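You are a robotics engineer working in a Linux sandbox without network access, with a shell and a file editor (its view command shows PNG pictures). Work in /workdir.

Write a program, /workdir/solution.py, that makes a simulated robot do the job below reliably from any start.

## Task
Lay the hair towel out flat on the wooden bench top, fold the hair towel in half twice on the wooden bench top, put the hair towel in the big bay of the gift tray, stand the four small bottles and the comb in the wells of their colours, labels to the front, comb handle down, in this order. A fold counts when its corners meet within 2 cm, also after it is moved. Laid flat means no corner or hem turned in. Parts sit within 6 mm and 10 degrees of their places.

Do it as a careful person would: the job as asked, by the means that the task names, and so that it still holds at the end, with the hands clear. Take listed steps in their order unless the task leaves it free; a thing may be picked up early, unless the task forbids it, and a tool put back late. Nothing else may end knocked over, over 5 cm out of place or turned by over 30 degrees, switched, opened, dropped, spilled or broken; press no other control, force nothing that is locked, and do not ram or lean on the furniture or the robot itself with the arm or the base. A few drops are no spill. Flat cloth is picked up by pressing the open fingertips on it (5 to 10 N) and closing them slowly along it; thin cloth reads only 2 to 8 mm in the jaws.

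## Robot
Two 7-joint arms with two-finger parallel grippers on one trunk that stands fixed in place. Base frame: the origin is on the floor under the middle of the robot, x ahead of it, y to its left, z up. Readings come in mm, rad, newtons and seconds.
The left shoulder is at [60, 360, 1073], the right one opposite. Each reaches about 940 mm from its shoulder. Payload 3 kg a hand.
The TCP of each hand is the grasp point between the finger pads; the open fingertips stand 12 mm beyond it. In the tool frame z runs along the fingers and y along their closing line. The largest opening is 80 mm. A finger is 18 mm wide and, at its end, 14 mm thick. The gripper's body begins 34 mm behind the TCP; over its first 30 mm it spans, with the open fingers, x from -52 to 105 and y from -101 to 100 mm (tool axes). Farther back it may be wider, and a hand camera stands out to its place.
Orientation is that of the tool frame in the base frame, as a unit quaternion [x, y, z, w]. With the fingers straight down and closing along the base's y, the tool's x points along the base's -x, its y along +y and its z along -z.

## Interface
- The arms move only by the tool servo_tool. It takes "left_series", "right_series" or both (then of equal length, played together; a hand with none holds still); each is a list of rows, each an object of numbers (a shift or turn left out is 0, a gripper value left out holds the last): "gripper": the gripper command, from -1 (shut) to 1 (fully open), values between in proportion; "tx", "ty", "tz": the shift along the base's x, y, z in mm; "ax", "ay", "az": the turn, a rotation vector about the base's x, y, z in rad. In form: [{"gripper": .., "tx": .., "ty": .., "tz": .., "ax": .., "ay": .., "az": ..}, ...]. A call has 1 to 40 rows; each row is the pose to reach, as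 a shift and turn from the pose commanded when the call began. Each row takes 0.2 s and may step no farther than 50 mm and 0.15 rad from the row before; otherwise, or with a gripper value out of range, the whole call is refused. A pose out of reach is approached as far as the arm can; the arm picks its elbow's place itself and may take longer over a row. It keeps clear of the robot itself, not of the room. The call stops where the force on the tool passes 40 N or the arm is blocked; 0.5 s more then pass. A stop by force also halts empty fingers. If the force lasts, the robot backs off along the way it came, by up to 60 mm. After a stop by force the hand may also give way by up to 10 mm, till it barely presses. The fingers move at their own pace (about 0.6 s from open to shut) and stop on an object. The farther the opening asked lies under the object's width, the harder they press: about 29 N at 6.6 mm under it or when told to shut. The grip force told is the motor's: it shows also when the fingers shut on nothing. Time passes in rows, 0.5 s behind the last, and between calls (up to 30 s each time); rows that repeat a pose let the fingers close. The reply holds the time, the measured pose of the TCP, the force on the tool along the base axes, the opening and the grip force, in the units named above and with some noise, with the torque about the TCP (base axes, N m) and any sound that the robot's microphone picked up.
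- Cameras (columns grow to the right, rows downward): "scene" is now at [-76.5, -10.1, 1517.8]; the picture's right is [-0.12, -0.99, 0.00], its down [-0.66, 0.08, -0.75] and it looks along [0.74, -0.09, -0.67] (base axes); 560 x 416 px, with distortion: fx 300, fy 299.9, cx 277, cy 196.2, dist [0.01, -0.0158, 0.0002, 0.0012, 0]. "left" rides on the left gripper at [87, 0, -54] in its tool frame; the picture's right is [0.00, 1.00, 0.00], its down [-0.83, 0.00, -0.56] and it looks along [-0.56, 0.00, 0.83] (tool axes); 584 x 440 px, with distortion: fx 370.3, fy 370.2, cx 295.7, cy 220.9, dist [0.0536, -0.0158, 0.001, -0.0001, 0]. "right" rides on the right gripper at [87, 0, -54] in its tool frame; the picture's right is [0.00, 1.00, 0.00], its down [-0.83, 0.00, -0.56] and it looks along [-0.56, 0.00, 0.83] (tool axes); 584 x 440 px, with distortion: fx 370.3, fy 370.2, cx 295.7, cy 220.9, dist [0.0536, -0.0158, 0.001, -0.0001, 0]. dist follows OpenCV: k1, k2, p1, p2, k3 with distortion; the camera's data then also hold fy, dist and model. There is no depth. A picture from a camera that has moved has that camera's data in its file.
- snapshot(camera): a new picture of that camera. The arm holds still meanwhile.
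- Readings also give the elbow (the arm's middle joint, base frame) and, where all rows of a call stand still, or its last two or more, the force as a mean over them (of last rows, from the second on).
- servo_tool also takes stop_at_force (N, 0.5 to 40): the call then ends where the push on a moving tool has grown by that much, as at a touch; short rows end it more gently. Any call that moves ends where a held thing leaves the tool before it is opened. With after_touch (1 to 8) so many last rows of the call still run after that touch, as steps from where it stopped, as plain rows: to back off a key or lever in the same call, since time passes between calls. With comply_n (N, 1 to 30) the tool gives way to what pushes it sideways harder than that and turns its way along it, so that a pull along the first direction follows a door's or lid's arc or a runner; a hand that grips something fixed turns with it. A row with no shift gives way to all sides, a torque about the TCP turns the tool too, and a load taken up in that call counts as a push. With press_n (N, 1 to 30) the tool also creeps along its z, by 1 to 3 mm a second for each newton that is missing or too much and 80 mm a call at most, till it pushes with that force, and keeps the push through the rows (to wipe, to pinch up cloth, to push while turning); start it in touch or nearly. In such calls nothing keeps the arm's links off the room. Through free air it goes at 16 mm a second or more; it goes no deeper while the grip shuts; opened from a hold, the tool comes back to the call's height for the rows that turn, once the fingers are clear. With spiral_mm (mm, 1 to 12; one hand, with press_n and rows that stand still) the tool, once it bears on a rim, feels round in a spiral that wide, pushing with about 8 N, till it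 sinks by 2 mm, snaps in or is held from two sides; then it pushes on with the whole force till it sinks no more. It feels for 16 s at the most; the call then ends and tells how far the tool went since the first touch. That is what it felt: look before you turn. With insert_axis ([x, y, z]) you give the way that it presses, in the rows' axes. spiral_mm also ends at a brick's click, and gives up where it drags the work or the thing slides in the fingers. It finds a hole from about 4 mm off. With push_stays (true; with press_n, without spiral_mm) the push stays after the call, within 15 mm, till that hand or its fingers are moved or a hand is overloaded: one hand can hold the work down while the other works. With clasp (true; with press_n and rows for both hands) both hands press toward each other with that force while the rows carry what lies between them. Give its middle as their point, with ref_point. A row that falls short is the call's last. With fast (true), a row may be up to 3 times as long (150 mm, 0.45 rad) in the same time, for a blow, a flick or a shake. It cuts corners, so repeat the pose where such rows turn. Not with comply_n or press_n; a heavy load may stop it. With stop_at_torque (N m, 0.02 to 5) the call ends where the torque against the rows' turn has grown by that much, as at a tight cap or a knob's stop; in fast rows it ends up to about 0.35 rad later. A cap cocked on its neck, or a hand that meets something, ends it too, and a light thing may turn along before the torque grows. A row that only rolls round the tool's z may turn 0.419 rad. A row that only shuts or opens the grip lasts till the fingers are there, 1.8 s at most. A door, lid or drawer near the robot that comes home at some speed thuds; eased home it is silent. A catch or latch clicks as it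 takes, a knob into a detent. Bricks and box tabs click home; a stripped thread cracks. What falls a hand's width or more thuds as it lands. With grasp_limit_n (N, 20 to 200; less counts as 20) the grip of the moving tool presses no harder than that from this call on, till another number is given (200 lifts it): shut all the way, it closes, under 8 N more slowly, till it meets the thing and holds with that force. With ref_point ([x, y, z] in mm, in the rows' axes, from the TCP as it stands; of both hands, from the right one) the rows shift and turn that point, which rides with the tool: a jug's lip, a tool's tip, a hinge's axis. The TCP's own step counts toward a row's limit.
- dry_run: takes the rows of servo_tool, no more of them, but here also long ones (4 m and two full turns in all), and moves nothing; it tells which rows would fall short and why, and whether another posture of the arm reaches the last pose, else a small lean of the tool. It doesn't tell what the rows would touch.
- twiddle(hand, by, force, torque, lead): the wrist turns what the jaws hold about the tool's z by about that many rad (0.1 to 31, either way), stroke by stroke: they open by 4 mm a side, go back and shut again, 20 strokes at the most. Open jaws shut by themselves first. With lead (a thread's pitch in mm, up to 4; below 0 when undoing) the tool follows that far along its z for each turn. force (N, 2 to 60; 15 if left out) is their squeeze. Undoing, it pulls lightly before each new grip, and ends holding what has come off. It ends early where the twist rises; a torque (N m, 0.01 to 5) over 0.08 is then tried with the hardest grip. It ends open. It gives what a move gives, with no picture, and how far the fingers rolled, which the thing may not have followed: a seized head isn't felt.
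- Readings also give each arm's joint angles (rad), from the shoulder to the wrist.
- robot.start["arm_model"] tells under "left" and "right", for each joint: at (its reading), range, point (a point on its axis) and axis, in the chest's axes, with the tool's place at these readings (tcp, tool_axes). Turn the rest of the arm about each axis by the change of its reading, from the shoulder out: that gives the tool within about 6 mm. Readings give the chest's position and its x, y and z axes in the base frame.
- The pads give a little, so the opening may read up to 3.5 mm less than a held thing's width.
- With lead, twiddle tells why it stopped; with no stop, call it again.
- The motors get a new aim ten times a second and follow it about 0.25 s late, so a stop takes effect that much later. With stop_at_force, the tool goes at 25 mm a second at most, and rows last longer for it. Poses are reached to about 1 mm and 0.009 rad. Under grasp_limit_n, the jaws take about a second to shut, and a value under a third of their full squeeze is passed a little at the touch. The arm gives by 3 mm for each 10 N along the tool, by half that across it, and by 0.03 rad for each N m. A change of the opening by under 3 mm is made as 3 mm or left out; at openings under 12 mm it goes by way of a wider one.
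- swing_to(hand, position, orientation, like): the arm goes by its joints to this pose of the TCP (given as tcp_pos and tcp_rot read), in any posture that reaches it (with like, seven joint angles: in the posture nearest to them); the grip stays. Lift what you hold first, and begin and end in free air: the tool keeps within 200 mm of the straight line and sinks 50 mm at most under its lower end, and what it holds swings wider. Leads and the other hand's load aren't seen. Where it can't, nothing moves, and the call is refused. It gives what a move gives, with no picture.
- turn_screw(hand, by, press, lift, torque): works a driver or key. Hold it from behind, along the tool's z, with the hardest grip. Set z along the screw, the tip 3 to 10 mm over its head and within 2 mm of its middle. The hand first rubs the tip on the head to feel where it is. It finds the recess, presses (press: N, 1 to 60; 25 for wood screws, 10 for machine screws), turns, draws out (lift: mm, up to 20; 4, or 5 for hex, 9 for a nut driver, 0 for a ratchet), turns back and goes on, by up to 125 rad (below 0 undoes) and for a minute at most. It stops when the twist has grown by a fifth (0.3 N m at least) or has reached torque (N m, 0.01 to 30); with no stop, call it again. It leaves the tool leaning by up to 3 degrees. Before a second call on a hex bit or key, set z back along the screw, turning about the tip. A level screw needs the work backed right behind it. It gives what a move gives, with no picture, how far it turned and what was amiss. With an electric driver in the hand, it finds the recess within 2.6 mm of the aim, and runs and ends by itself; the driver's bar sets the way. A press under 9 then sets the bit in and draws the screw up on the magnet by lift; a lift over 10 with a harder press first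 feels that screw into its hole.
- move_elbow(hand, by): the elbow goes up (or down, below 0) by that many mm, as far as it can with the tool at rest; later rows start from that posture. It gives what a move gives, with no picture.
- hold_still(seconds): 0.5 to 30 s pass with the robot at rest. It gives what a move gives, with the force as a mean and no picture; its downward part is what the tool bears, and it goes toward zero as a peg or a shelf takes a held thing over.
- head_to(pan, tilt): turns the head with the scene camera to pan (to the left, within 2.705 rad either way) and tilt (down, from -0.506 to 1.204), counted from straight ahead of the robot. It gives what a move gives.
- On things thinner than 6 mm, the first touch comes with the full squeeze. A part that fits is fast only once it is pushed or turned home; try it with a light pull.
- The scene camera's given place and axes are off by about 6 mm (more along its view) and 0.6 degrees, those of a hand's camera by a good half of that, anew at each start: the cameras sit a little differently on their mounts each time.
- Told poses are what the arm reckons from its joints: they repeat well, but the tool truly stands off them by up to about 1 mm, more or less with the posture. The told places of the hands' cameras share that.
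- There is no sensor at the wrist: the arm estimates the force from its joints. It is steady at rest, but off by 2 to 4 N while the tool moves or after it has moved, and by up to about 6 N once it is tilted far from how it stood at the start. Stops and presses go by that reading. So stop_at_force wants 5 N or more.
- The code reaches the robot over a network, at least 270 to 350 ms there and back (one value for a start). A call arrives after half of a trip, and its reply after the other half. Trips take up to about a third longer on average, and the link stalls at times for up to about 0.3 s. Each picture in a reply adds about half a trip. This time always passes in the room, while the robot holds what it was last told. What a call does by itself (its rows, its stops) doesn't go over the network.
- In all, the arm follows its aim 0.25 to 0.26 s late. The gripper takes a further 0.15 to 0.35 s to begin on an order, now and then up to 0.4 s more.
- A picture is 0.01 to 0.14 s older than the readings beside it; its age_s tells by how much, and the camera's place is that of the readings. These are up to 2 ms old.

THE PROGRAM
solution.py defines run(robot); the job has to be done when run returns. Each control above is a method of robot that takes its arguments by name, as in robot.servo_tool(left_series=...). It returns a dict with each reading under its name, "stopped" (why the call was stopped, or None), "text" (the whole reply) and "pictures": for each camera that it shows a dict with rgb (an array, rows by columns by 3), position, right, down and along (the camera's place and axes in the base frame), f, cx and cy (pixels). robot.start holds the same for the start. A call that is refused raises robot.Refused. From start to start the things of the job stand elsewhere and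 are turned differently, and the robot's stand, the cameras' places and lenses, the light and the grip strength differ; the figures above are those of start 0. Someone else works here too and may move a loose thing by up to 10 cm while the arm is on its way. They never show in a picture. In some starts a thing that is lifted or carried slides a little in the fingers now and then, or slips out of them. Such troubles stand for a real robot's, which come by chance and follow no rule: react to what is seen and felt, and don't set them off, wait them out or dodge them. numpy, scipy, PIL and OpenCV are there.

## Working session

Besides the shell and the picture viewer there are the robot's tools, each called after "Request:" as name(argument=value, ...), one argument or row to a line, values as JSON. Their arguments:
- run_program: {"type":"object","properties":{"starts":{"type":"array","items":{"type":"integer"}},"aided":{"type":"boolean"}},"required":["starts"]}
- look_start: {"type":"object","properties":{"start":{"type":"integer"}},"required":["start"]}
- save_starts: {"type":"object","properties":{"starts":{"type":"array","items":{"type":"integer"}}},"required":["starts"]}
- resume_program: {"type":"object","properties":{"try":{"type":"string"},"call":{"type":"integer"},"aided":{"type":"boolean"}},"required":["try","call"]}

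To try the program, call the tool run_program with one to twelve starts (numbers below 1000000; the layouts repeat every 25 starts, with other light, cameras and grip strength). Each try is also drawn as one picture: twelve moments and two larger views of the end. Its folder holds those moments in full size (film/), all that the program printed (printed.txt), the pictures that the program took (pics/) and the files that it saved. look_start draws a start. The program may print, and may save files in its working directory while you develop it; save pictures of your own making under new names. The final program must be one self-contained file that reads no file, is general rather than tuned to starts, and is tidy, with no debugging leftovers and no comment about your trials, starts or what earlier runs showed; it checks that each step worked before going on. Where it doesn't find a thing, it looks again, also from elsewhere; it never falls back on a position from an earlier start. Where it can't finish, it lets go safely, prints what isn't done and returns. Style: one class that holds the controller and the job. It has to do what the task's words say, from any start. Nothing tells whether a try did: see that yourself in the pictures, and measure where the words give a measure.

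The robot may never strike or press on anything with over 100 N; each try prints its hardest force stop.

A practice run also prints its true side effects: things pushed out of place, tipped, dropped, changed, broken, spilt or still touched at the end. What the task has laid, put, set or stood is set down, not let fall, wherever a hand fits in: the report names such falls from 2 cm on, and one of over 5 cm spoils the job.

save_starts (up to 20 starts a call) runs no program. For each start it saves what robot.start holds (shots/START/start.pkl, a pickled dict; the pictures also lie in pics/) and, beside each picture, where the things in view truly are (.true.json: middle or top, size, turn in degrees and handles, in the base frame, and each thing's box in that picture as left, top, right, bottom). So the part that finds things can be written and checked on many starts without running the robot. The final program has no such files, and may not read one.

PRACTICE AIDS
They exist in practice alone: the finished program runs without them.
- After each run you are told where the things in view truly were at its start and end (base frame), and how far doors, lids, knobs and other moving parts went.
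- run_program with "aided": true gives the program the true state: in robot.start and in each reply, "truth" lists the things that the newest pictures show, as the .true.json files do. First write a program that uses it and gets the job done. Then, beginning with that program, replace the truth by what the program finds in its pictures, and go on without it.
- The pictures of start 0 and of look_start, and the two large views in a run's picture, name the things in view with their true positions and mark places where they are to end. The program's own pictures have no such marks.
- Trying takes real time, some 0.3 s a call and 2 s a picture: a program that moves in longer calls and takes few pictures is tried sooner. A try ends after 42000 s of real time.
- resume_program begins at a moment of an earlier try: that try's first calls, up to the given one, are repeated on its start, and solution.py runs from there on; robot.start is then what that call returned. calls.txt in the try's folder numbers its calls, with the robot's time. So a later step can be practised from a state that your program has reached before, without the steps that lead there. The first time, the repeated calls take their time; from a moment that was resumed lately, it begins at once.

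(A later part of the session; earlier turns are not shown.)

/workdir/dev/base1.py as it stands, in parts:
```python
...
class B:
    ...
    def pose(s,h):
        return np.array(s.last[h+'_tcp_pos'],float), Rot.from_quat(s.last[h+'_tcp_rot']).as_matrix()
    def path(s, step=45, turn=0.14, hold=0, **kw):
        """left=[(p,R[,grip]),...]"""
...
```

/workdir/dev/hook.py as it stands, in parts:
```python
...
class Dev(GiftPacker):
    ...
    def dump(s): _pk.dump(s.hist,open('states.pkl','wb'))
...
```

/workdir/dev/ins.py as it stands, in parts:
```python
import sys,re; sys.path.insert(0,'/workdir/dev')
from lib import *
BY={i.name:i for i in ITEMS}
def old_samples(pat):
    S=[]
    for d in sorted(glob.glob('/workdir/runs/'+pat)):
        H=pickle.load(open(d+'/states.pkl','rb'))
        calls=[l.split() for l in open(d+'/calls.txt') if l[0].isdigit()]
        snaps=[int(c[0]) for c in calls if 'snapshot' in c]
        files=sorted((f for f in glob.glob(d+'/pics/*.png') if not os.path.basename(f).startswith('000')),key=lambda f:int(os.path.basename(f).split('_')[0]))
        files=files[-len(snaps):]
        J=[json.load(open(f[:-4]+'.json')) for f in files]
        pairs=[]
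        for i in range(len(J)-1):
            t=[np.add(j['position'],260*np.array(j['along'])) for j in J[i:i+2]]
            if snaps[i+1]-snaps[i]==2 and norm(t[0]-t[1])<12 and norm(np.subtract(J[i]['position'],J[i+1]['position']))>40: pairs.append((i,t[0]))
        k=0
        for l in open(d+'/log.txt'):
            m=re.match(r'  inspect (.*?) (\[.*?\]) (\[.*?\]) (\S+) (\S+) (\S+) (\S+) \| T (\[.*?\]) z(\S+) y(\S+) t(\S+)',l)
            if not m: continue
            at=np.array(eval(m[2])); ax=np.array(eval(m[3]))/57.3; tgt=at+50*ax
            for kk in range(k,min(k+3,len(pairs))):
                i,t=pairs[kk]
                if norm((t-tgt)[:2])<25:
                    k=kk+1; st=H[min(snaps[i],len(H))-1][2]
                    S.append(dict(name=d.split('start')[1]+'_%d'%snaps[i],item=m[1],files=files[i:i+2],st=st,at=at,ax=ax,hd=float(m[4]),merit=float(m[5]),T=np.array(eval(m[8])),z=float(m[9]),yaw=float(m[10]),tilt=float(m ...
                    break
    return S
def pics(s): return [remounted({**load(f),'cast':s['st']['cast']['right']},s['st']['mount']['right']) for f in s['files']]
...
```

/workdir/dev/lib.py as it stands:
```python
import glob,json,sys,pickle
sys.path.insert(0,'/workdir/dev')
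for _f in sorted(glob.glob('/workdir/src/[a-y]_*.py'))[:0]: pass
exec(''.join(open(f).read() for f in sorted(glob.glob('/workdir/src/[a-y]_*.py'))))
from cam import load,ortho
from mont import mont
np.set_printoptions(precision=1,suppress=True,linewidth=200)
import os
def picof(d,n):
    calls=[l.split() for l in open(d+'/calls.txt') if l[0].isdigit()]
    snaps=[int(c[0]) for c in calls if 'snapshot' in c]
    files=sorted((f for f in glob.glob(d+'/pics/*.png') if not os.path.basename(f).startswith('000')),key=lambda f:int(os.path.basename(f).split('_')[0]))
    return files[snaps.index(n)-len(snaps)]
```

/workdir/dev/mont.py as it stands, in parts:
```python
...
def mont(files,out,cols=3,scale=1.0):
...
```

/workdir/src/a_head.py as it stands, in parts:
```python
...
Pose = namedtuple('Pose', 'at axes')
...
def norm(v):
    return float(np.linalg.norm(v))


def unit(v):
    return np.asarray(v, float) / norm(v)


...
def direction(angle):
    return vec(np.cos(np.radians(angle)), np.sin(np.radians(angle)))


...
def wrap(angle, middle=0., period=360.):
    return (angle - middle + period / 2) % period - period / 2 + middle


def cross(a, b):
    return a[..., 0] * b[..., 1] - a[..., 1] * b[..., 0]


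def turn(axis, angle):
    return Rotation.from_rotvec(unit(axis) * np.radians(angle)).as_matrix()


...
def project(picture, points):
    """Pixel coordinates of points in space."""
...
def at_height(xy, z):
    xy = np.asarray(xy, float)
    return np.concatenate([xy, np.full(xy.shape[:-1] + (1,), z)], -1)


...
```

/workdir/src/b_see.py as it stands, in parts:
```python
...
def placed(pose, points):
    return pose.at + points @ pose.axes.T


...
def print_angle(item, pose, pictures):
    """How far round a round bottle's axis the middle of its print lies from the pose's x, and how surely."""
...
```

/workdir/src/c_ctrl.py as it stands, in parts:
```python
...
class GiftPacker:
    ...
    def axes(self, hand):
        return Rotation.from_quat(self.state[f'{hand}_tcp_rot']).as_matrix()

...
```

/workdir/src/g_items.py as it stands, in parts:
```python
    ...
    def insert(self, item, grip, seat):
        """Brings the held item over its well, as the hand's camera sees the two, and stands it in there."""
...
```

View /tmp/m.png

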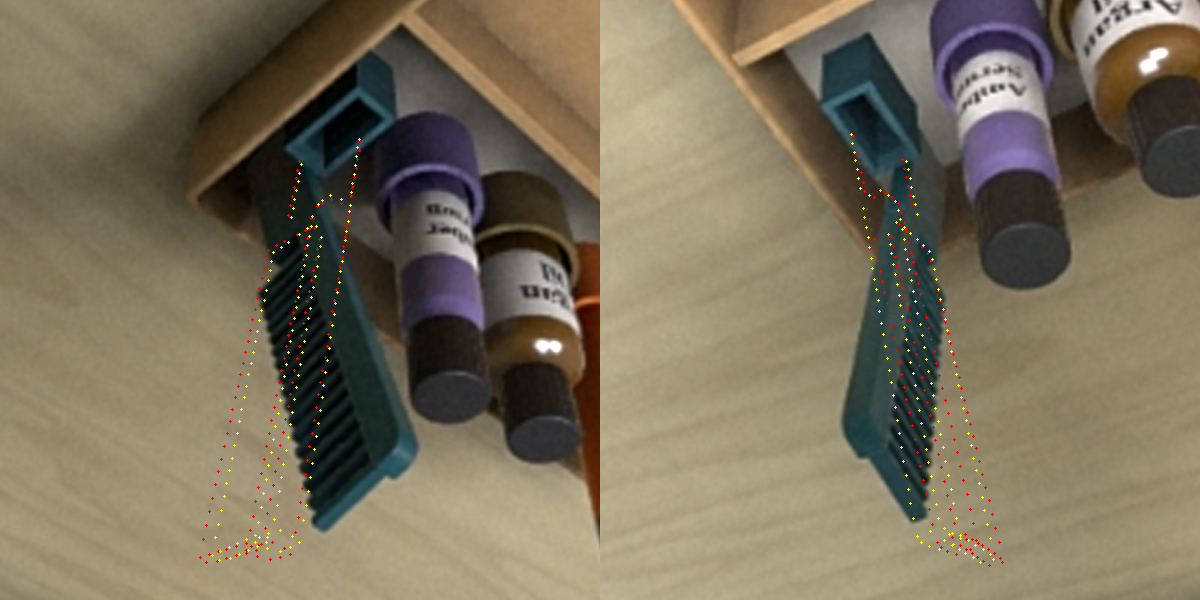

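Request:
run_program(
  starts=[108,112,122,304,307,321,120,401,405,409,413,416],
  aided=true,
)

```text
start 108: the program ran to its end; ended at 314 s after 147 calls; force stops 0; side effects: none; picture: runs/045_start108/film.png
truly, at the start (base frame, mm): hair towel middle [724.0, 82.0, 808.0], its own corners [[823.0, 142.0, 783.0], [706.0, 57.0, 783.0], [607.0, 134.0, 783.0], [854.0, 64.0, 792.0]], 20% lying open; wooden bench top top [770.0, -150.0, 780.0], turned -90.0 degrees; big bay of the gift tray top [667.0, -240.0, 784.0], turned -90.0 degrees; mini shampoo middle [715.0, -447.0, 833.0], turned 54.0 degrees; mini conditioner middle [628.0, -495.0, 841.0], turned -105.0 degrees; hair oil middle [589.0, -618.0, 821.0], turned 5.0 degrees; hair serum middle [568.0, -515.0, 833.0], turned -90.0 degrees; comb middle [568.0, -459.0, 855.0], turned -90.0 degrees
truly, at the end (base frame, mm): hair towel middle [724.0, 82.0, 808.0], its own corners [[823.0, 142.0, 783.0], [706.0, 57.0, 783.0], [607.0, 134.0, 783.0], [854.0, 64.0, 792.0]], 20% lying open; wooden bench top top [770.0, -150.0, 780.0], turned -90.0 degrees; big bay of the gift tray top [666.0, -240.0, 784.0], turned -90.0 degrees; mini shampoo middle [831.0, -163.0, 837.0], turned -90.0 degrees; mini conditioner middle [832.0, -211.0, 837.0], turned -90.0 degrees; hair oil middle [832.0, -256.0, 825.0], turned -7.0 degrees; hair serum middle [832.0, -291.0, 829.0], turned 179.0 degrees; comb middle [835.0, -326.0, 851.0], turned 0.0 degrees; kit board middle [599.0, -455.0, 795.0], turned -90.0 degrees
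truly, parts that move: flip lid turns from 0 (shut) to 165 (open) degrees: 0 at the start, 0 to 0 on the way, 0 at the end; flip lid turns from 0 (shut) to 165 (open) degrees: 0 at the start, 0 to 0 on the way, 0 at the end; flip lid turns from 0 (shut) to 165 (open) degrees: 0 at the start, 0 to 0 on the way, 0 at the end; flip lid turns from 0 (shut) to 165 (open) degrees: 0 at the start, 0 to 0 on the way, 0 at the end; flip lid turns from 0 (shut) to 165 (open) degrees: 0 at the start, 0 to 0 on the way, 0 at the end

start 112: the program ran to its end; ended at 299 s after 142 calls; force stops 0; side effects: none; picture: runs/045_start112/film.png
truly, at the start (base frame, mm): hair towel middle [694.0, 206.0, 809.0], its own corners [[791.0, 265.0, 783.0], [675.0, 179.0, 783.0], [582.0, 262.0, 783.0], [820.0, 198.0, 790.0]], 19% lying open; wooden bench top top [770.0, -50.0, 780.0], turned -90.0 degrees; big bay of the gift tray top [667.0, -140.0, 784.0], turned -90.0 degrees; mini shampoo middle [721.0, -359.0, 833.0], turned -141.0 degrees; mini conditioner middle [628.0, -395.0, 841.0], turned -105.0 degrees; hair oil middle [616.0, -285.0, 829.0], turned 165.0 degrees; hair serum middle [568.0, -415.0, 833.0], turned -90.0 degrees; comb middle [568.0, -359.0, 855.0], turned -90.0 degrees; kit board middle [600.0, -355.0, 795.0], turned -90.0 degrees; gift tray middle [705.0, -140.0, 798.0], turned -90.0 degrees; lab beaker middle [995.0, 325.0, 827.0], turned -180.0 degrees
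truly, at the end (base frame, mm): hair towel middle [694.0, 206.0, 809.0], its own corners [[791.0, 265.0, 783.0], [675.0, 179.0, 783.0], [582.0, 262.0, 783.0], [820.0, 198.0, 790.0]], 19% lying open; wooden bench top top [770.0, -50.0, 780.0], turned -90.0 degrees; big bay of the gift tray top [666.0, -140.0, 784.0], turned -90.0 degrees; mini shampoo middle [833.0, -65.0, 837.0], turned -89.0 degrees; mini conditioner middle [832.0, -115.0, 837.0], turned -90.0 degrees; hair oil middle [832.0, -158.0, 825.0], turned 180.0 degrees; hair serum middle [832.0, -193.0, 829.0], turned -179.0 degrees; comb middle [696.0, -271.0, 810.0], turned -25.0 degrees; kit board middle [599.0, -355.0, 795.0], turned -90.0 degrees
truly, parts that move: flip lid turns from 0 (shut) to 165 (open) degrees: 0 at the start, 0 to 0 on the way, 0 at the end; flip lid turns from 0 (shut) to 165 (open) degrees: 0 at the start, 0 to 0 on the way, 0 at the end; flip lid turns from 0 (shut) to 165 (open) degrees: 0 at the start, 0 to 0 on the way, 0 at the end; flip lid turns from 0 (shut) to 165 (open) degrees: 0 at the start, 0 to 0 on the way, 0 at the end; flip lid turns from 0 (shut) to 165 (open) degrees: 0 at the start, 0 to 0 on the way, 0 at the end

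start 122: the program ran to its end; ended at 357 s after 165 calls; force stops 0; side effects: none; picture: runs/045_start122/film.png
truly, at the start (base frame, mm): hair towel middle [653.0, 25.0, 808.0], its own corners [[765.0, 58.0, 783.0], [631.0, 9.0, 785.0], [557.0, 118.0, 784.0], [688.0, -64.0, 783.0]], 21% lying open; wooden bench top top [770.0, -250.0, 780.0], turned -90.0 degrees; big bay of the gift tray top [667.0, -340.0, 784.0], turned -90.0 degrees; mini shampoo middle [747.0, -607.0, 833.0], turned -76.0 degrees; mini conditioner middle [628.0, -595.0, 841.0], turned -105.0 degrees; hair oil middle [651.0, -688.0, 794.0], turned 180.0 degrees; hair serum middle [568.0, -615.0, 833.0], turned -90.0 degrees; comb middle [568.0, -559.0, 855.0], turned -90.0 degrees
truly, at the end (base frame, mm): hair towel middle [653.0, 25.0, 808.0], its own corners [[765.0, 58.0, 783.0], [631.0, 9.0, 785.0], [557.0, 118.0, 784.0], [688.0, -64.0, 783.0]], 21% lying open; wooden bench top top [770.0, -250.0, 780.0], turned -90.0 degrees; big bay of the gift tray top [667.0, -340.0, 784.0], turned -90.0 degrees; mini shampoo middle [834.0, -264.0, 837.0], turned -91.0 degrees; mini conditioner middle [834.0, -313.0, 837.0], turned -91.0 degrees; hair oil middle [833.0, -357.0, 825.0], turned -179.0 degrees; hair serum middle [833.0, -391.0, 829.0], turned 176.0 degrees; comb middle [837.0, -427.0, 852.0], turned 0.0 degrees; kit board middle [600.0, -555.0, 795.0], turned -90.0 degrees
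truly, parts that move: top drawer unit drawer slides from 0 (shut) to 455 (open) mm: 0 at the start, 0 to 0 on the way, 0 at the end; flip lid turns from 0 (shut) to 165 (open) degrees: 0 at the start, 0 to 0 on the way, 0 at the end; flip lid turns from 0 (shut) to 165 (open) degrees: 0 at the start, 0 to 0 on the way, 0 at the end; flip lid turns from 0 (shut) to 165 (open) degrees: 0 at the start, 0 to 0 on the way, 0 at the end; flip lid turns from 0 (shut) to 165 (open) degrees: 0 at the start, 0 to 0 on the way, 0 at the end; flip lid turns from 0 (shut) to 165 (open) degrees: 0 at the start, 0 to 0 on the way, 0 at the end

start 304: the program ran to its end; ended at 324 s after 154 calls; force stops 0; side effects: none; picture: runs/045_start304/film.png
truly, at the start (base frame, mm): hair towel middle [684.0, 84.0, 808.0], its own corners [[792.0, 114.0, 783.0], [657.0, 66.0, 785.0], [587.0, 182.0, 784.0], [809.0, 26.0, 797.0]], 20% lying open; wooden bench top top [770.0, -150.0, 780.0], turned -90.0 degrees; big bay of the gift tray top [667.0, -240.0, 784.0], turned -90.0 degrees; mini shampoo middle [574.0, -399.0, 841.0], turned -165.0 degrees; mini conditioner middle [624.0, -489.0, 841.0], turned -103.0 degrees; hair oil middle [758.0, -491.0, 821.0], turned 128.0 degrees; hair serum middle [564.0, -511.0, 833.0], turned -88.0 degrees; comb middle [563.0, -454.0, 855.0], turned -88.0 degrees; kit board middle [595.0, -450.0, 795.0], turned -88.0 degrees; gift tray middle [705.0, -240.0, 798.0], turned -90.0 degrees; lab beaker middle [995.0, 225.0, 827.0], turned -180.0 degrees
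truly, at the end (base frame, mm): hair towel middle [684.0, 84.0, 808.0], its own corners [[792.0, 114.0, 783.0], [657.0, 66.0, 785.0], [587.0, 182.0, 784.0], [809.0, 26.0, 797.0]], 20% lying open; wooden bench top top [770.0, -150.0, 780.0], turned -90.0 degrees; big bay of the gift tray top [667.0, -240.0, 784.0], turned -90.0 degrees; mini shampoo middle [834.0, -164.0, 837.0], turned -90.0 degrees; mini conditioner middle [834.0, -213.0, 837.0], turned -90.0 degrees; hair oil middle [833.0, -257.0, 825.0], turned -178.0 degrees; hair serum middle [833.0, -292.0, 829.0], turned 179.0 degrees; comb middle [836.0, -325.0, 852.0], turned 0.0 degrees; kit board middle [595.0, -450.0, 795.0], turned -88.0 degrees
truly, parts that move: flip lid turns from 0 (shut) to 165 (open) degrees: 0 at the start, 0 to 0 on the way, 0 at the end; flip lid turns from 0 (shut) to 165 (open) degrees: 0 at the start, 0 to 0 on the way, 0 at the end; flip lid turns from 0 (shut) to 165 (open) degrees: 0 at the start, 0 to 0 on the way, 0 at the end; flip lid turns from 0 (shut) to 165 (open) degrees: 0 at the start, 0 to 0 on the way, 0 at the end; flip lid turns from 0 (shut) to 165 (open) degrees: 0 at the start, 0 to 0 on the way, 0 at the end; flip lid turns from 0 (shut) to 165 (open) degrees: 0 at the start, 0 to 0 on the way, 0 at the end

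start 307: the program ran to its end; ended at 486 s after 218 calls; force stops 0; side effects: none; picture: runs/045_start307/film.png
truly, at the start (base frame, mm): hair towel middle [720.0, 80.0, 810.0], its own corners [[822.0, 130.0, 783.0], [700.0, 52.0, 783.0], [613.0, 145.0, 783.0], [844.0, 68.0, 787.0]], 19% lying open; wooden bench top top [770.0, -150.0, 780.0], turned -90.0 degrees; big bay of the gift tray top [667.0, -240.0, 784.0], turned -90.0 degrees; mini shampoo middle [641.0, -613.0, 798.0], turned 2.0 degrees; mini conditioner middle [624.0, -493.0, 841.0], turned -105.0 degrees; hair oil middle [734.0, -442.0, 821.0], turned -175.0 degrees; hair serum middle [564.0, -512.0, 833.0], turned -90.0 degrees; comb middle [564.0, -456.0, 855.0], turned -90.0 degrees; kit board middle [596.0, -452.0, 795.0], turned -90.0 degrees
truly, at the end (base frame, mm): hair towel middle [720.0, 80.0, 810.0], its own corners [[822.0, 130.0, 783.0], [700.0, 52.0, 783.0], [613.0, 145.0, 783.0], [844.0, 68.0, 787.0]], 19% lying open; wooden bench top top [770.0, -150.0, 780.0], turned -90.0 degrees; big bay of the gift tray top [667.0, -240.0, 784.0], turned -90.0 degrees; mini shampoo middle [834.0, -166.0, 837.0], turned -93.0 degrees; mini conditioner middle [833.0, -214.0, 837.0], turned -91.0 degrees; hair oil middle [833.0, -258.0, 825.0], turned 0.0 degrees; hair serum middle [833.0, -292.0, 829.0], turned 179.0 degrees; comb middle [835.0, -328.0, 852.0], turned 0.0 degrees; kit board middle [595.0, -452.0, 795.0], turned -90.0 degrees
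truly, parts that move: flip lid turns from 0 (shut) to 165 (open) degrees: 0 at the start, 0 to 0 on the way, 0 at the end; flip lid turns from 0 (shut) to 165 (open) degrees: 0 at the start, 0 to 0 on the way, 0 at the end; top drawer unit drawer slides from 0 (shut) to 455 (open) mm: 0 at the start, 0 to 0 on the way, 0 at the end; flip lid turns from 0 (shut) to 165 (open) degrees: 0 at the start, 0 to 0 on the way, 0 at the end; flip lid turns from 0 (shut) to 165 (open) degrees: 0 at the start, 0 to 0 on the way, 0 at the end; flip lid turns from 0 (shut) to 165 (open) degrees: 0 at the start, 0 to 0 on the way, 0 at the end; flip lid turns from 0 (shut) to 165 (open) degrees: 0 at the start, 0 to 0 on the way, 0 at the end

start 321: the program ran to its end; ended at 305 s after 143 calls; force stops 0; side effects: none; picture: runs/045_start321/film.png
truly, at the start (base frame, mm): hair towel middle [658.0, 132.0, 809.0], its own corners [[762.0, 179.0, 783.0], [632.0, 109.0, 784.0], [552.0, 203.0, 784.0], [780.0, 106.0, 784.0]], 19% lying open; wooden bench top top [770.0, -150.0, 780.0], turned -90.0 degrees; big bay of the gift tray top [667.0, -240.0, 784.0], turned -90.0 degrees; mini shampoo middle [739.0, -452.0, 833.0], turned 20.0 degrees; mini conditioner middle [622.0, -492.0, 841.0], turned -107.0 degrees; hair oil middle [593.0, -609.0, 821.0], turned -153.0 degrees; hair serum middle [561.0, -510.0, 833.0], turned -92.0 degrees; comb middle [563.0, -454.0, 855.0], turned -92.0 degrees; kit board middle [595.0, -452.0, 795.0], turned -92.0 degrees; gift tray middle [705.0, -240.0, 798.0], turned -90.0 degrees
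truly, at the end (base frame, mm): hair towel middle [658.0, 132.0, 809.0], its own corners [[762.0, 179.0, 783.0], [632.0, 109.0, 784.0], [552.0, 203.0, 784.0], [780.0, 106.0, 784.0]], 19% lying open; wooden bench top top [770.0, -150.0, 780.0], turned -90.0 degrees; big bay of the gift tray top [668.0, -239.0, 784.0], turned -90.0 degrees; mini shampoo middle [835.0, -163.0, 837.0], turned -89.0 degrees; mini conditioner middle [835.0, -213.0, 837.0], turned -91.0 degrees; hair oil middle [834.0, -257.0, 825.0], turned 174.0 degrees; hair serum middle [834.0, -291.0, 829.0], turned 180.0 degrees; comb middle [838.0, -326.0, 852.0], turned 0.0 degrees; kit board middle [595.0, -452.0, 795.0], turned -92.0 degrees
truly, parts that move: flip lid turns from 0 (shut) to 165 (open) degrees: 0 at the start, 0 to 0 on the way, 0 at the end; flip lid turns from 0 (shut) to 165 (open) degrees: 0 at the start, 0 to 0 on the way, 0 at the end; flip lid turns from 0 (shut) to 165 (open) degrees: 0 at the start, 0 to 0 on the way, 0 at the end; flip lid turns from 0 (shut) to 165 (open) degrees: 0 at the start, 0 to 0 on the way, 0 at the end; flip lid turns from 0 (shut) to 165 (open) degrees: 0 at the start, 0 to 0 on the way, 0 at the end

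start 120: the program ran to its end; ended at 375 s after 178 calls; force stops 0; side effects: none; picture: runs/045_start120/film.png
truly, at the start (base frame, mm): hair towel middle [653.0, 89.0, 809.0], its own corners [[763.0, 129.0, 783.0], [631.0, 70.0, 785.0], [559.0, 177.0, 783.0], [672.0, 5.0, 783.0]], 21% lying open; wooden bench top top [770.0, -150.0, 780.0], turned -90.0 degrees; big bay of the gift tray top [667.0, -240.0, 784.0], turned -90.0 degrees; mini shampoo middle [646.0, -390.0, 841.0], turned -140.0 degrees; mini conditioner middle [628.0, -495.0, 841.0], turned -105.0 degrees; hair oil middle [587.0, -391.0, 829.0], turned 60.0 degrees; hair serum middle [568.0, -515.0, 833.0], turned -90.0 degrees; comb middle [568.0, -459.0, 855.0], turned -90.0 degrees; kit board middle [600.0, -455.0, 795.0], turned -90.0 degrees; gift tray middle [705.0, -240.0, 798.0], turned -90.0 degrees
truly, at the end (base frame, mm): hair towel middle [653.0, 89.0, 809.0], its own corners [[763.0, 129.0, 783.0], [631.0, 70.0, 785.0], [559.0, 177.0, 783.0], [672.0, 5.0, 783.0]], 21% lying open; wooden bench top top [770.0, -150.0, 780.0], turned -90.0 degrees; big bay of the gift tray top [667.0, -240.0, 784.0], turned -90.0 degrees; mini shampoo middle [833.0, -164.0, 837.0], turned -92.0 degrees; mini conditioner middle [834.0, -213.0, 837.0], turned -90.0 degrees; hair oil middle [833.0, -257.0, 825.0], turned 179.0 degrees; hair serum middle [833.0, -291.0, 829.0], turned -180.0 degrees; comb middle [836.0, -326.0, 851.0], turned 0.0 degrees; kit board middle [599.0, -455.0, 795.0], turned -90.0 degrees
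truly, parts that move: flip lid turns from 0 (shut) to 165 (open) degrees: 0 at the start, 0 to 0 on the way, 0 at the end; flip lid turns from 0 (shut) to 165 (open) degrees: 0 at the start, 0 to 0 on the way, 0 at the end; flip lid turns from 0 (shut) to 165 (open) degrees: 0 at the start, 0 to 0 on the way, 0 at the end; flip lid turns from 0 (shut) to 165 (open) degrees: 0 at the start, 0 to 0 on the way, 0 at the end; flip lid turns from 0 (shut) to 165 (open) degrees: 0 at the start, 0 to 0 on the way, 0 at the end; flip lid turns from 0 (shut) to 165 (open) degrees: 0 at the start, 0 to 0 on the way, 0 at the end

start 401: the program ran to its end; ended at 297 s after 138 calls; force stops 0; side effects: none; picture: runs/045_start401/film.png
truly, at the start (base frame, mm): hair towel middle [718.0, 123.0, 809.0], its own corners [[807.0, 200.0, 783.0], [705.0, 99.0, 784.0], [594.0, 165.0, 783.0], [751.0, 54.0, 784.0]], 20% lying open; wooden bench top top [770.0, -150.0, 780.0], turned -90.0 degrees; big bay of the gift tray top [667.0, -240.0, 784.0], turned -90.0 degrees; mini shampoo middle [754.0, -407.0, 833.0], turned 34.0 degrees; mini conditioner middle [628.0, -495.0, 841.0], turned -105.0 degrees; hair oil middle [564.0, -625.0, 821.0], turned 27.0 degrees; hair serum middle [568.0, -515.0, 833.0], turned -90.0 degrees; comb middle [568.0, -459.0, 855.0], turned -90.0 degrees
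truly, at the end (base frame, mm): hair towel middle [718.0, 123.0, 809.0], its own corners [[807.0, 200.0, 783.0], [705.0, 99.0, 784.0], [594.0, 165.0, 783.0], [751.0, 54.0, 784.0]], 20% lying open; wooden bench top top [770.0, -150.0, 780.0], turned -90.0 degrees; big bay of the gift tray top [667.0, -240.0, 784.0], turned -90.0 degrees; mini shampoo middle [834.0, -164.0, 837.0], turned -89.0 degrees; mini conditioner middle [833.0, -213.0, 837.0], turned -91.0 degrees; hair oil middle [832.0, -257.0, 825.0], turned -3.0 degrees; hair serum middle [833.0, -292.0, 829.0], turned 176.0 degrees; comb middle [836.0, -326.0, 852.0], turned 0.0 degrees; kit board middle [599.0, -455.0, 795.0], turned -90.0 degrees
truly, parts that move: flip lid turns from 0 (shut) to 165 (open) degrees: 0 at the start, 0 to 0 on the way, 0 at the end; flip lid turns from 0 (shut) to 165 (open) degrees: 0 at the start, 0 to 0 on the way, 0 at the end; flip lid turns from 0 (shut) to 165 (open) degrees: 0 at the start, 0 to 0 on the way, 0 at the end; flip lid turns from 0 (shut) to 165 (open) degrees: 0 at the start, 0 to 0 on the way, 0 at the end; flip lid turns from 0 (shut) to 165 (open) degrees: 0 at the start, 0 to 0 on the way, 0 at the end

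start 405: the program ran to its end; ended at 280 s after 138 calls; force stops 0; side effects: none; picture: runs/045_start405/film.png
truly, at the start (base frame, mm): hair towel middle [743.0, 123.0, 808.0], its own corners [[822.0, 197.0, 783.0], [724.0, 89.0, 783.0], [624.0, 179.0, 783.0], [870.0, 156.0, 785.0]], 20% lying open; wooden bench top top [770.0, -150.0, 780.0], turned -90.0 degrees; big bay of the gift tray top [667.0, -240.0, 784.0], turned -90.0 degrees; mini shampoo middle [660.0, -626.0, 833.0], turned -119.0 degrees; mini conditioner middle [628.0, -495.0, 841.0], turned -105.0 degrees; hair oil middle [742.0, -487.0, 821.0], turned 82.0 degrees; hair serum middle [568.0, -515.0, 833.0], turned -90.0 degrees; comb middle [568.0, -459.0, 855.0], turned -90.0 degrees; kit board middle [600.0, -455.0, 795.0], turned -90.0 degrees; gift tray middle [705.0, -240.0, 798.0], turned -90.0 degrees
truly, at the end (base frame, mm): hair towel middle [743.0, 123.0, 808.0], its own corners [[822.0, 197.0, 783.0], [724.0, 89.0, 783.0], [624.0, 179.0, 783.0], [870.0, 156.0, 785.0]], 20% lying open; wooden bench top top [770.0, -150.0, 780.0], turned -90.0 degrees; big bay of the gift tray top [667.0, -240.0, 784.0], turned -90.0 degrees; mini shampoo middle [834.0, -165.0, 837.0], turned -90.0 degrees; mini conditioner middle [834.0, -214.0, 837.0], turned -91.0 degrees; hair oil middle [834.0, -258.0, 825.0], turned -1.0 degrees; hair serum middle [833.0, -292.0, 829.0], turned -179.0 degrees; comb middle [837.0, -326.0, 852.0], turned 0.0 degrees; kit board middle [600.0, -455.0, 795.0], turned -90.0 degrees
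truly, parts that move: flip lid turns from 0 (shut) to 165 (open) degrees: 0 at the start, 0 to 0 on the way, 0 at the end; flip lid turns from 0 (shut) to 165 (open) degrees: 0 at the start, 0 to 0 on the way, 0 at the end; flip lid turns from 0 (shut) to 165 (open) degrees: 0 at the start, 0 to 0 on the way, 0 at the end; flip lid turns from 0 (shut) to 165 (open) degrees: 0 at the start, 0 to 0 on the way, 0 at the end; flip lid turns from 0 (shut) to 165 (open) degrees: 0 at the start, 0 to 0 on the way, 0 at the end

start 409: the program ran to its end; ended at 286 s after 138 calls; force stops 0; side effects: none; picture: runs/045_start409/film.png
truly, at the start (base frame, mm): hair towel middle [693.0, 22.0, 809.0], its own corners [[798.0, 66.0, 783.0], [670.0, -3.0, 783.0], [585.0, 88.0, 784.0], [820.0, 14.0, 786.0]], 19% lying open; wooden bench top top [770.0, -200.0, 780.0], turned -90.0 degrees; big bay of the gift tray top [667.0, -290.0, 784.0], turned -90.0 degrees; mini shampoo middle [757.0, -608.0, 833.0], turned -112.0 degrees; mini conditioner middle [628.0, -545.0, 841.0], turned -105.0 degrees; hair oil middle [697.0, -524.0, 821.0], turned 74.0 degrees; hair serum middle [568.0, -565.0, 833.0], turned -90.0 degrees; comb middle [568.0, -509.0, 855.0], turned -90.0 degrees
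truly, at the end (base frame, mm): hair towel middle [693.0, 22.0, 809.0], its own corners [[798.0, 66.0, 783.0], [670.0, -3.0, 783.0], [585.0, 88.0, 784.0], [820.0, 14.0, 786.0]], 19% lying open; wooden bench top top [770.0, -200.0, 780.0], turned -90.0 degrees; big bay of the gift tray top [667.0, -289.0, 784.0], turned -90.0 degrees; mini shampoo middle [833.0, -213.0, 837.0], turned -93.0 degrees; mini conditioner middle [833.0, -262.0, 837.0], turned -90.0 degrees; hair oil middle [833.0, -307.0, 825.0], turned 180.0 degrees; hair serum middle [832.0, -341.0, 829.0], turned 180.0 degrees; comb middle [835.0, -376.0, 851.0], turned 0.0 degrees; kit board middle [600.0, -505.0, 795.0], turned -90.0 degrees
truly, parts that move: flip lid turns from 0 (shut) to 165 (open) degrees: 0 at the start, 0 to 0 on the way, 0 at the end; flip lid turns from 0 (shut) to 165 (open) degrees: 0 at the start, 0 to 0 on the way, 0 at the end; flip lid turns from 0 (shut) to 165 (open) degrees: 0 at the start, 0 to 0 on the way, 0 at the end; flip lid turns from 0 (shut) to 165 (open) degrees: 0 at the start, 0 to 0 on the way, 0 at the end; flip lid turns from 0 (shut) to 165 (open) degrees: 0 at the start, 0 to 0 on the way, 0 at the end

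start 413: the program ran to its end; ended at 283 s after 138 calls; force stops 0; side effects: none; picture: runs/045_start413/film.png
truly, at the start (base frame, mm): hair towel middle [658.0, 52.0, 803.0], its own corners [[772.0, 98.0, 783.0], [638.0, 38.0, 785.0], [567.0, 146.0, 784.0], [727.0, -64.0, 784.0]], 24% lying open; wooden bench top top [770.0, -150.0, 780.0], turned -90.0 degrees; big bay of the gift tray top [667.0, -240.0, 784.0], turned -90.0 degrees; mini shampoo middle [763.0, -448.0, 833.0], turned -107.0 degrees; mini conditioner middle [628.0, -495.0, 841.0], turned -105.0 degrees; hair oil middle [604.0, -593.0, 821.0], turned -2.0 degrees; hair serum middle [568.0, -515.0, 833.0], turned -90.0 degrees; comb middle [568.0, -459.0, 855.0], turned -90.0 degrees; kit board middle [600.0, -455.0, 795.0], turned -90.0 degrees; gift tray middle [705.0, -240.0, 798.0], turned -90.0 degrees
truly, at the end (base frame, mm): hair towel middle [658.0, 52.0, 803.0], its own corners [[772.0, 98.0, 783.0], [638.0, 38.0, 785.0], [567.0, 146.0, 784.0], [727.0, -64.0, 784.0]], 24% lying open; wooden bench top top [770.0, -150.0, 780.0], turned -90.0 degrees; big bay of the gift tray top [667.0, -240.0, 784.0], turned -90.0 degrees; mini shampoo middle [834.0, -164.0, 837.0], turned -91.0 degrees; mini conditioner middle [834.0, -213.0, 837.0], turned -91.0 degrees; hair oil middle [834.0, -257.0, 825.0], turned -1.0 degrees; hair serum middle [833.0, -291.0, 829.0], turned -179.0 degrees; comb middle [837.0, -326.0, 852.0], turned 0.0 degrees; kit board middle [600.0, -455.0, 795.0], turned -90.0 degrees
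truly, parts that move: flip lid turns from 0 (shut) to 165 (open) degrees: 0 at the start, 0 to 0 on the way, 0 at the end; flip lid turns from 0 (shut) to 165 (open) degrees: 0 at the start, 0 to 0 on the way, 0 at the end; flip lid turns from 0 (shut) to 165 (open) degrees: 0 at the start, 0 to 0 on the way, 0 at the end; flip lid turns from 0 (shut) to 165 (open) degrees: 0 at the start, 0 to 0 on the way, 0 at the end; flip lid turns from 0 (shut) to 165 (open) degrees: 0 at the start, 0 to 0 on the way, 0 at the end

start 416: the program ran to its end; ended at 1150 s after 552 calls; force stops 0; side effects: gift shampoo on the floor; picture: runs/045_start416/film.png
truly, at the start (base frame, mm): hair towel middle [608.0, 12.0, 807.0], its own corners [[725.0, 25.0, 783.0], [593.0, -13.0, 783.0], [544.0, 126.0, 783.0], [613.0, -69.0, 783.0]], 21% lying open; wooden bench top top [770.0, -250.0, 780.0], turned -90.0 degrees; big bay of the gift tray top [667.0, -340.0, 784.0], turned -90.0 degrees; mini shampoo middle [530.0, -693.0, 833.0], turned -96.0 degrees; mini conditioner middle [628.0, -595.0, 841.0], turned -105.0 degrees; hair oil middle [706.0, -656.0, 821.0], turned 38.0 degrees; hair serum middle [568.0, -615.0, 833.0], turned -90.0 degrees; comb middle [568.0, -559.0, 855.0], turned -90.0 degrees; kit board middle [600.0, -555.0, 795.0], turned -90.0 degrees
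truly, at the end (base frame, mm): hair towel middle [608.0, 12.0, 807.0], its own corners [[725.0, 25.0, 783.0], [593.0, -13.0, 783.0], [544.0, 126.0, 783.0], [613.0, -69.0, 783.0]], 21% lying open; wooden bench top top [770.0, -250.0, 780.0], turned -90.0 degrees; big bay of the gift tray top [667.0, -336.0, 784.0], turned -89.0 degrees; mini conditioner middle [834.0, -307.0, 837.0], turned -90.0 degrees; hair oil middle [833.0, -352.0, 825.0], turned 2.0 degrees; hair serum middle [834.0, -386.0, 829.0], turned 178.0 degrees; comb middle [838.0, -420.0, 852.0], turned 0.0 degrees; kit board middle [600.0, -555.0, 795.0], turned -90.0 degrees
truly, parts that move: flip lid turns from 0 (shut) to 165 (open) degrees: 0 at the start, 0 to 0 on the way, 0 at the end; flip lid turns from 0 (shut) to 165 (open) degrees: 0 at the start, 0 to 0 on the way, 0 at the end; flip lid turns from 0 (shut) to 165 (open) degrees: 0 at the start, 0 to 0 on the way, 0 at the end; flip lid turns from 0 (shut) to 165 (open) degrees: 0 at the start, 0 to 0 on the way, 0 at the end; flip lid turns from 0 (shut) to 165 (open) degrees: 0 at the start, 0 to 0 on the way, 0 at the end; flip lid turns from 0 (shut) to 165 (open) degrees: 0 at the start, 0 to 0 on the way, 0 at the end
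```

```bash
cd /workdir && grep -A12 "PLAN comb" runs/045_start112/log.txt | cut -c1-200 | head -20; echo ======; grep -n -i "shampoo\|Standing" runs/045_start416/log.txt | cut -c1-200 | head -24; echo =====; grep -B3 -A3 "more views" runs/045_start{108,321}/log.txt | cut -c1-200; grep -h "inspect hair oil" runs/045_start{108,321}/log.txt | cut -c1-200;  grep -h traysupport runs/045*/log.txt | sort | awk '{printf $2" "}'
```

```text
PLAN comb 5.49 6.00 [0.0, -5.0, 124.0] [[566.7, -349.9, 912.0] 92.32 [-0.4, 7.3] None] [[837.4, -225.6, 908.0] -0.01 [7.5, -0.0] None]
  hover comb [0.8, -2.0, 0.0] 0.54 1.00 | T [568.0, -359.0] z788.0 y-90.0 t0
  shut 5.90 6.00 24.10 [-0.2, -0.6, 0.5]
  held comb [0.5, 2.2, -0.0] [0.0, -0.2, 0.0] 0.61 slid [0.6, -1.2, -10.3] [-0.0, -0.4, -0.0] 0.56 [566.4, -355.5, 909.3] 5.90 | T [568.0, -359.0] z909.0 y-88.0 t0
   #124 stopped stopped in row 6 (right hand): the held thing left the tool; the commanded pose is now the measured one
   #124 heard: thud
#124 t264 transfer  -> !! stopped in row 6 (right hand): the held thing left the tool; | w 80.1 0.0 | 
Standing the things in their wells: stopped in row 6 (right hand): the held thing left the tool; the commanded pose is now the measured one.
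  not kept comb [-0.6, 0.1, 0.0] 0.00
  search comb [658.8, -328.6, 796.4] [0.5, 0.8, 0.3] -87.28 0.67
  inspect comb [660.5, -326.3, 791.9] [26.4, 48.1, 16.6] -80.28 0.60 0.00 0.00 | T [696.0, -271.0] z784.0 y-25.0 t73
======
7:  search shampoo [532.2, -689.1, 777.1] [0.0, 0.0, 1.0] 175.10 0.40
20:  inspect shampoo [530.9, -692.4, 780.0] [0.0, 0.0, 57.3] 173.03 0.56 0.00 0.00 | T [530.0, -693.0] z780.0 y-96.0 t0
21:PLAN shampoo 1.73 23.00 [0.0, 0.0, 78.0] [[530.9, -692.4, 858.0] 83.03 [0.0, 0.0] None] [[834.6, -263.1, 862.0] 89.56 [0.0, 0.0] None]
22:  hover shampoo [-1.6, -0.2, 0.0] 0.51 1.00 | T [530.0, -693.0] z780.0 y-96.0 t0
26:Standing the things in their wells: stopped in row 6 (right hand): the held thing left the tool; the commanded pose is now the measured one.
28:  not kept shampoo [-3.2, -0.5, 0.0] 0.00
29:  search shampoo [632.6, -462.3, 811.3] [0.0, 0.0, 1.0] -91.75 0.06
30:  hunt shampoo [837.2, -264.8, 784.0] [0.1, -0.0, 1.0] 0.15
31:  inspect shampoo [832.2, -262.4, 789.0] [0.9, -2.7, 57.2] 5.21 0.05 0.00 0.00 | T [146.0, -692.0] z-1.0 y-103.0 t90
34:  hunt shampoo [558.8, -440.4, 804.9] [0.0, 1.0, 0.1] 0.15
35:  inspect shampoo [559.2, -441.5, 806.9] [-0.1, 57.3, 1.1] -17.01 0.11 0.00 0.00 | T [146.0, -692.0] z-1.0 y-103.0 t90
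36:  hunt shampoo [862.8, -250.7, 781.4] [-1.0, 0.0, -0.1] 0.19
37:  inspect shampoo [859.5, -250.9, 778.2] [-57.3, 0.5, -0.6] 89.45 0.15 0.00 0.00 | T [146.0, -692.0] z-1.0 y-103.0 t90
38:  hunt shampoo [833.0, -254.2, 784.0] [-0.0, -0.0, 1.0] 0.07
39:  hunt shampoo [577.5, -166.8, 826.0] [-0.3, -1.0, -0.0] 0.06
40:  hunt shampoo [833.6, -262.0, 784.0] [0.0, 0.0, 1.0] 0.00
41:  hunt shampoo [861.2, -846.5, 798.6] [-0.1, -1.0, 0.1] 0.01
42:  hunt shampoo [833.6, -262.0, 784.0] [0.0, 0.0, 1.0] 0.00
53:  search shampoo [559.7, -438.9, 801.3] [0.1, 1.0, 0.0] -7.85 0.13
54:  inspect shampoo [560.8, -440.8, 806.8] [-0.1, 57.3, 0.4] -3.22 0.11 0.00 0.00 | T [146.0, -692.0] z-1.0 y-103.0 t90
55:  hunt shampoo [564.3, -442.2, 807.3] [-0.0, 1.0, 0.0] 0.14
56:  inspect shampoo [561.0, -441.2, 807.6] [-0.1, 57.3, 0.2] -6.71 0.11 0.00 0.00 | T [146.0, -692.0] z-1.0 y-103.0 t90
57:  hunt shampoo [838.2, -264.6, 784.0] [0.0, -0.0, 1.0] 0.11
58:  inspect shampoo [833.4, -261.2, 790.2] [0.6, -2.6, 57.2] -1.63 0.10 0.00 0.00 | T [146.0, -692.0] z-1.0 y-103.0 t90
=====
runs/045_start108/log.txt-  search shampoo [714.1, -447.0, 779.6] [0.0, 0.0, 1.0] -35.47 0.61
runs/045_start108/log.txt-  search conditioner [627.1, -495.2, 787.9] [0.0, 0.0, 1.0] 165.59 0.64
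runs/045_start108/log.txt-  search comb [567.1, -454.3, 788.0] [0.0, 0.0, 1.0] 178.69 0.50
runs/045_start108/log.txt:  more views 4.00 3.19
runs/045_start108/log.txt-  inspect hair oil [588.4, -618.1, 780.0] [0.0, 0.0, 57.3] 13.00 0.45 16.09 13.00 | T [589.0, -618.0] z780.0 y5.0 t0
runs/045_start108/log.txt-  inspect shampoo [714.8, -447.7, 780.0] [0.0, 0.0, 57.3] -37.23 0.60 0.00 0.00 | T [715.0, -447.0] z780.0 y54.0 t0
runs/045_start108/log.txt-PLAN hair oil 1.03 28 [0.0, 0.0, 55.0] [[588.4, -618.1, 835.0] 58.00 [0.0, 0.0] None] [[832.7, -257.1, 839.0] 45.09 [0.0, 0.0] None]
--
runs/045_start108/log.txt-  tray [833.5, -257.2, 784.0] 0.64
runs/045_start108/log.txt-  down [-0.1, 0.1, -0.4] [-1.30 0.20 0.60]
runs/045_start108/log.txt-#41 t97 transfer  -> None | w 80.1 40.3 | 
runs/045_start108/log.txt:  more views -8.00 8.23
runs/045_start108/log.txt-  inspect hair oil [833.1, -257.8, 784.0] [-1.5, -0.1, 57.3] 174.09 0.47 13.59 -6.00 | T [832.0, -258.0] z784.0 y-8.0 t0
runs/045_start108/log.txt-  inspect shampoo [715.0, -447.7, 780.0] [0.0, 0.0, 57.3] -37.23 0.62 0.00 0.00 | T [715.0, -447.0] z780.0 y54.0 t0
runs/045_start108/log.txt-PLAN shampoo 10.00 37.00 [0.0, 0.0, 78.0] [[715.0, -447.7, 858.0] 142.77 [-11.9, 9.1] None] [[832.6, -164.1, 862.0] 0.09 [15.0, 0.0] None]
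--
runs/045_start321/log.txt-  search shampoo [739.9, -452.5, 780.2] [0.0, 0.0, 1.0] -71.87 0.57
runs/045_start321/log.txt-  search conditioner [622.3, -493.3, 789.0] [0.0, 0.0, 1.0] 164.63 0.60
runs/045_start321/log.txt-  search comb [564.4, -449.9, 788.0] [0.0, 0.0, 1.0] 178.67 0.44
runs/045_start321/log.txt:  more views 34.00 6.43
runs/045_start321/log.txt-  inspect hair oil [594.0, -609.8, 780.0] [0.0, 0.0, 57.3] 32.00 0.45 23.07 32.00 | T [593.0, -609.0] z780.0 y-153.0 t0
runs/045_start321/log.txt-  inspect shampoo [740.3, -452.6, 780.0] [0.0, 0.0, 57.3] -71.82 0.61 0.00 0.00 | T [739.0, -452.0] z780.0 y20.0 t0
runs/045_start321/log.txt-PLAN hair oil 1.75 28 [0.0, 0.0, 55.0] [[594.0, -609.8, 835.0] 77.00 [0.0, 0.0] None] [[834.2, -257.8, 839.0] 44.75 [0.0, 0.0] None]
  inspect hair oil [588.4, -618.1, 780.0] [0.0, 0.0, 57.3] 13.00 0.45 16.09 13.00 | T [589.0, -618.0] z780.0 y5.0 t0
  inspect hair oil [833.1, -257.8, 784.0] [-1.5, -0.1, 57.3] 174.09 0.47 13.59 -6.00 | T [832.0, -258.0] z784.0 y-8.0 t0
  inspect hair oil [594.0, -609.8, 780.0] [0.0, 0.0, 57.3] 32.00 0.45 23.07 32.00 | T [593.0, -609.0] z780.0 y-153.0 t0
  inspect hair oil [836.2, -258.3, 784.0] [-1.9, -0.4, 57.3] 179.74 0.54 9.41 0.00 | T [833.0, -258.0] z784.0 y174.0 t0
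0.54 0.58 0.59 0.61 0.63 0.65 0.65 0.66 0.66 0.67 0.68 0.69 0.70 0.70 0.70 
```

```bash
cd /workdir && cat > /tmp/a.py <<'E'
import sys; sys.path.insert(0,'/workdir/dev')
from ins import *
S=old_samples('04[35]*'); S=[s for s in S if s['item'] in('serum','hair oil') and s['ax'][2]>.9 and s['merit']>.25 and s['tilt']<3]
pickle.dump(S,open('/tmp/round.pk','wb'))
def unwrap(item,pose,p):
    angles=np.arange(-180,180.,1.); n=at_height(direction(angles).T,0.); lab=item.bands[1]
    pts=placed(pose,n*lab.width/2+np.arange(lab.high+1,lab.low-1,-.3)[:,None,None]*(0,0,1))
    sight=p['position']-pts[0]; facing=(sight*(n@pose.axes.T)).sum(-1)/np.linalg.norm(sight,axis=-1)
    uv=project(p,pts).astype(np.float32); im=cv2.remap(p['rgb'],uv,None,cv2.INTER_CUBIC)[:,:,::-1].astype(float)
    im*=(facing>0.05)[None,:,None]; im=np.clip(im*230/np.percentile(im[:,facing>.05],95),0,255).astype(np.uint8).copy()
    for a in (-180+53,-53,53,180-53): cv2.line(im,(a+180,0),(a+180,8),(0,0,255),1)
    return im
ims=[]
for s in S:
    if s['item']!='hair oil': continue
    P=pics(s); item=BY[s['item']]
    base=Rotation.from_rotvec(np.cross((0,0,1),unit(s['ax']))).as_matrix()
    a,sure=print_angle(item,Pose(s['at'],base),P); e=wrap(a-s['yaw'],0,180)
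    if abs(e)>3.5 or len(ims)<4:
        for p in P:
            im=unwrap(item,Pose(s['at'],base@turn((0,0,1),s['yaw'])),p); cv2.putText(im,'%s e%d'%(s['name'],e),(2,88),0,.4,(0,255,0),1); ims.append(im)
mont(ims,'/tmp/m.png',2,1.6)
E
python3 /tmp/a.py
```

```text
(no output)
```

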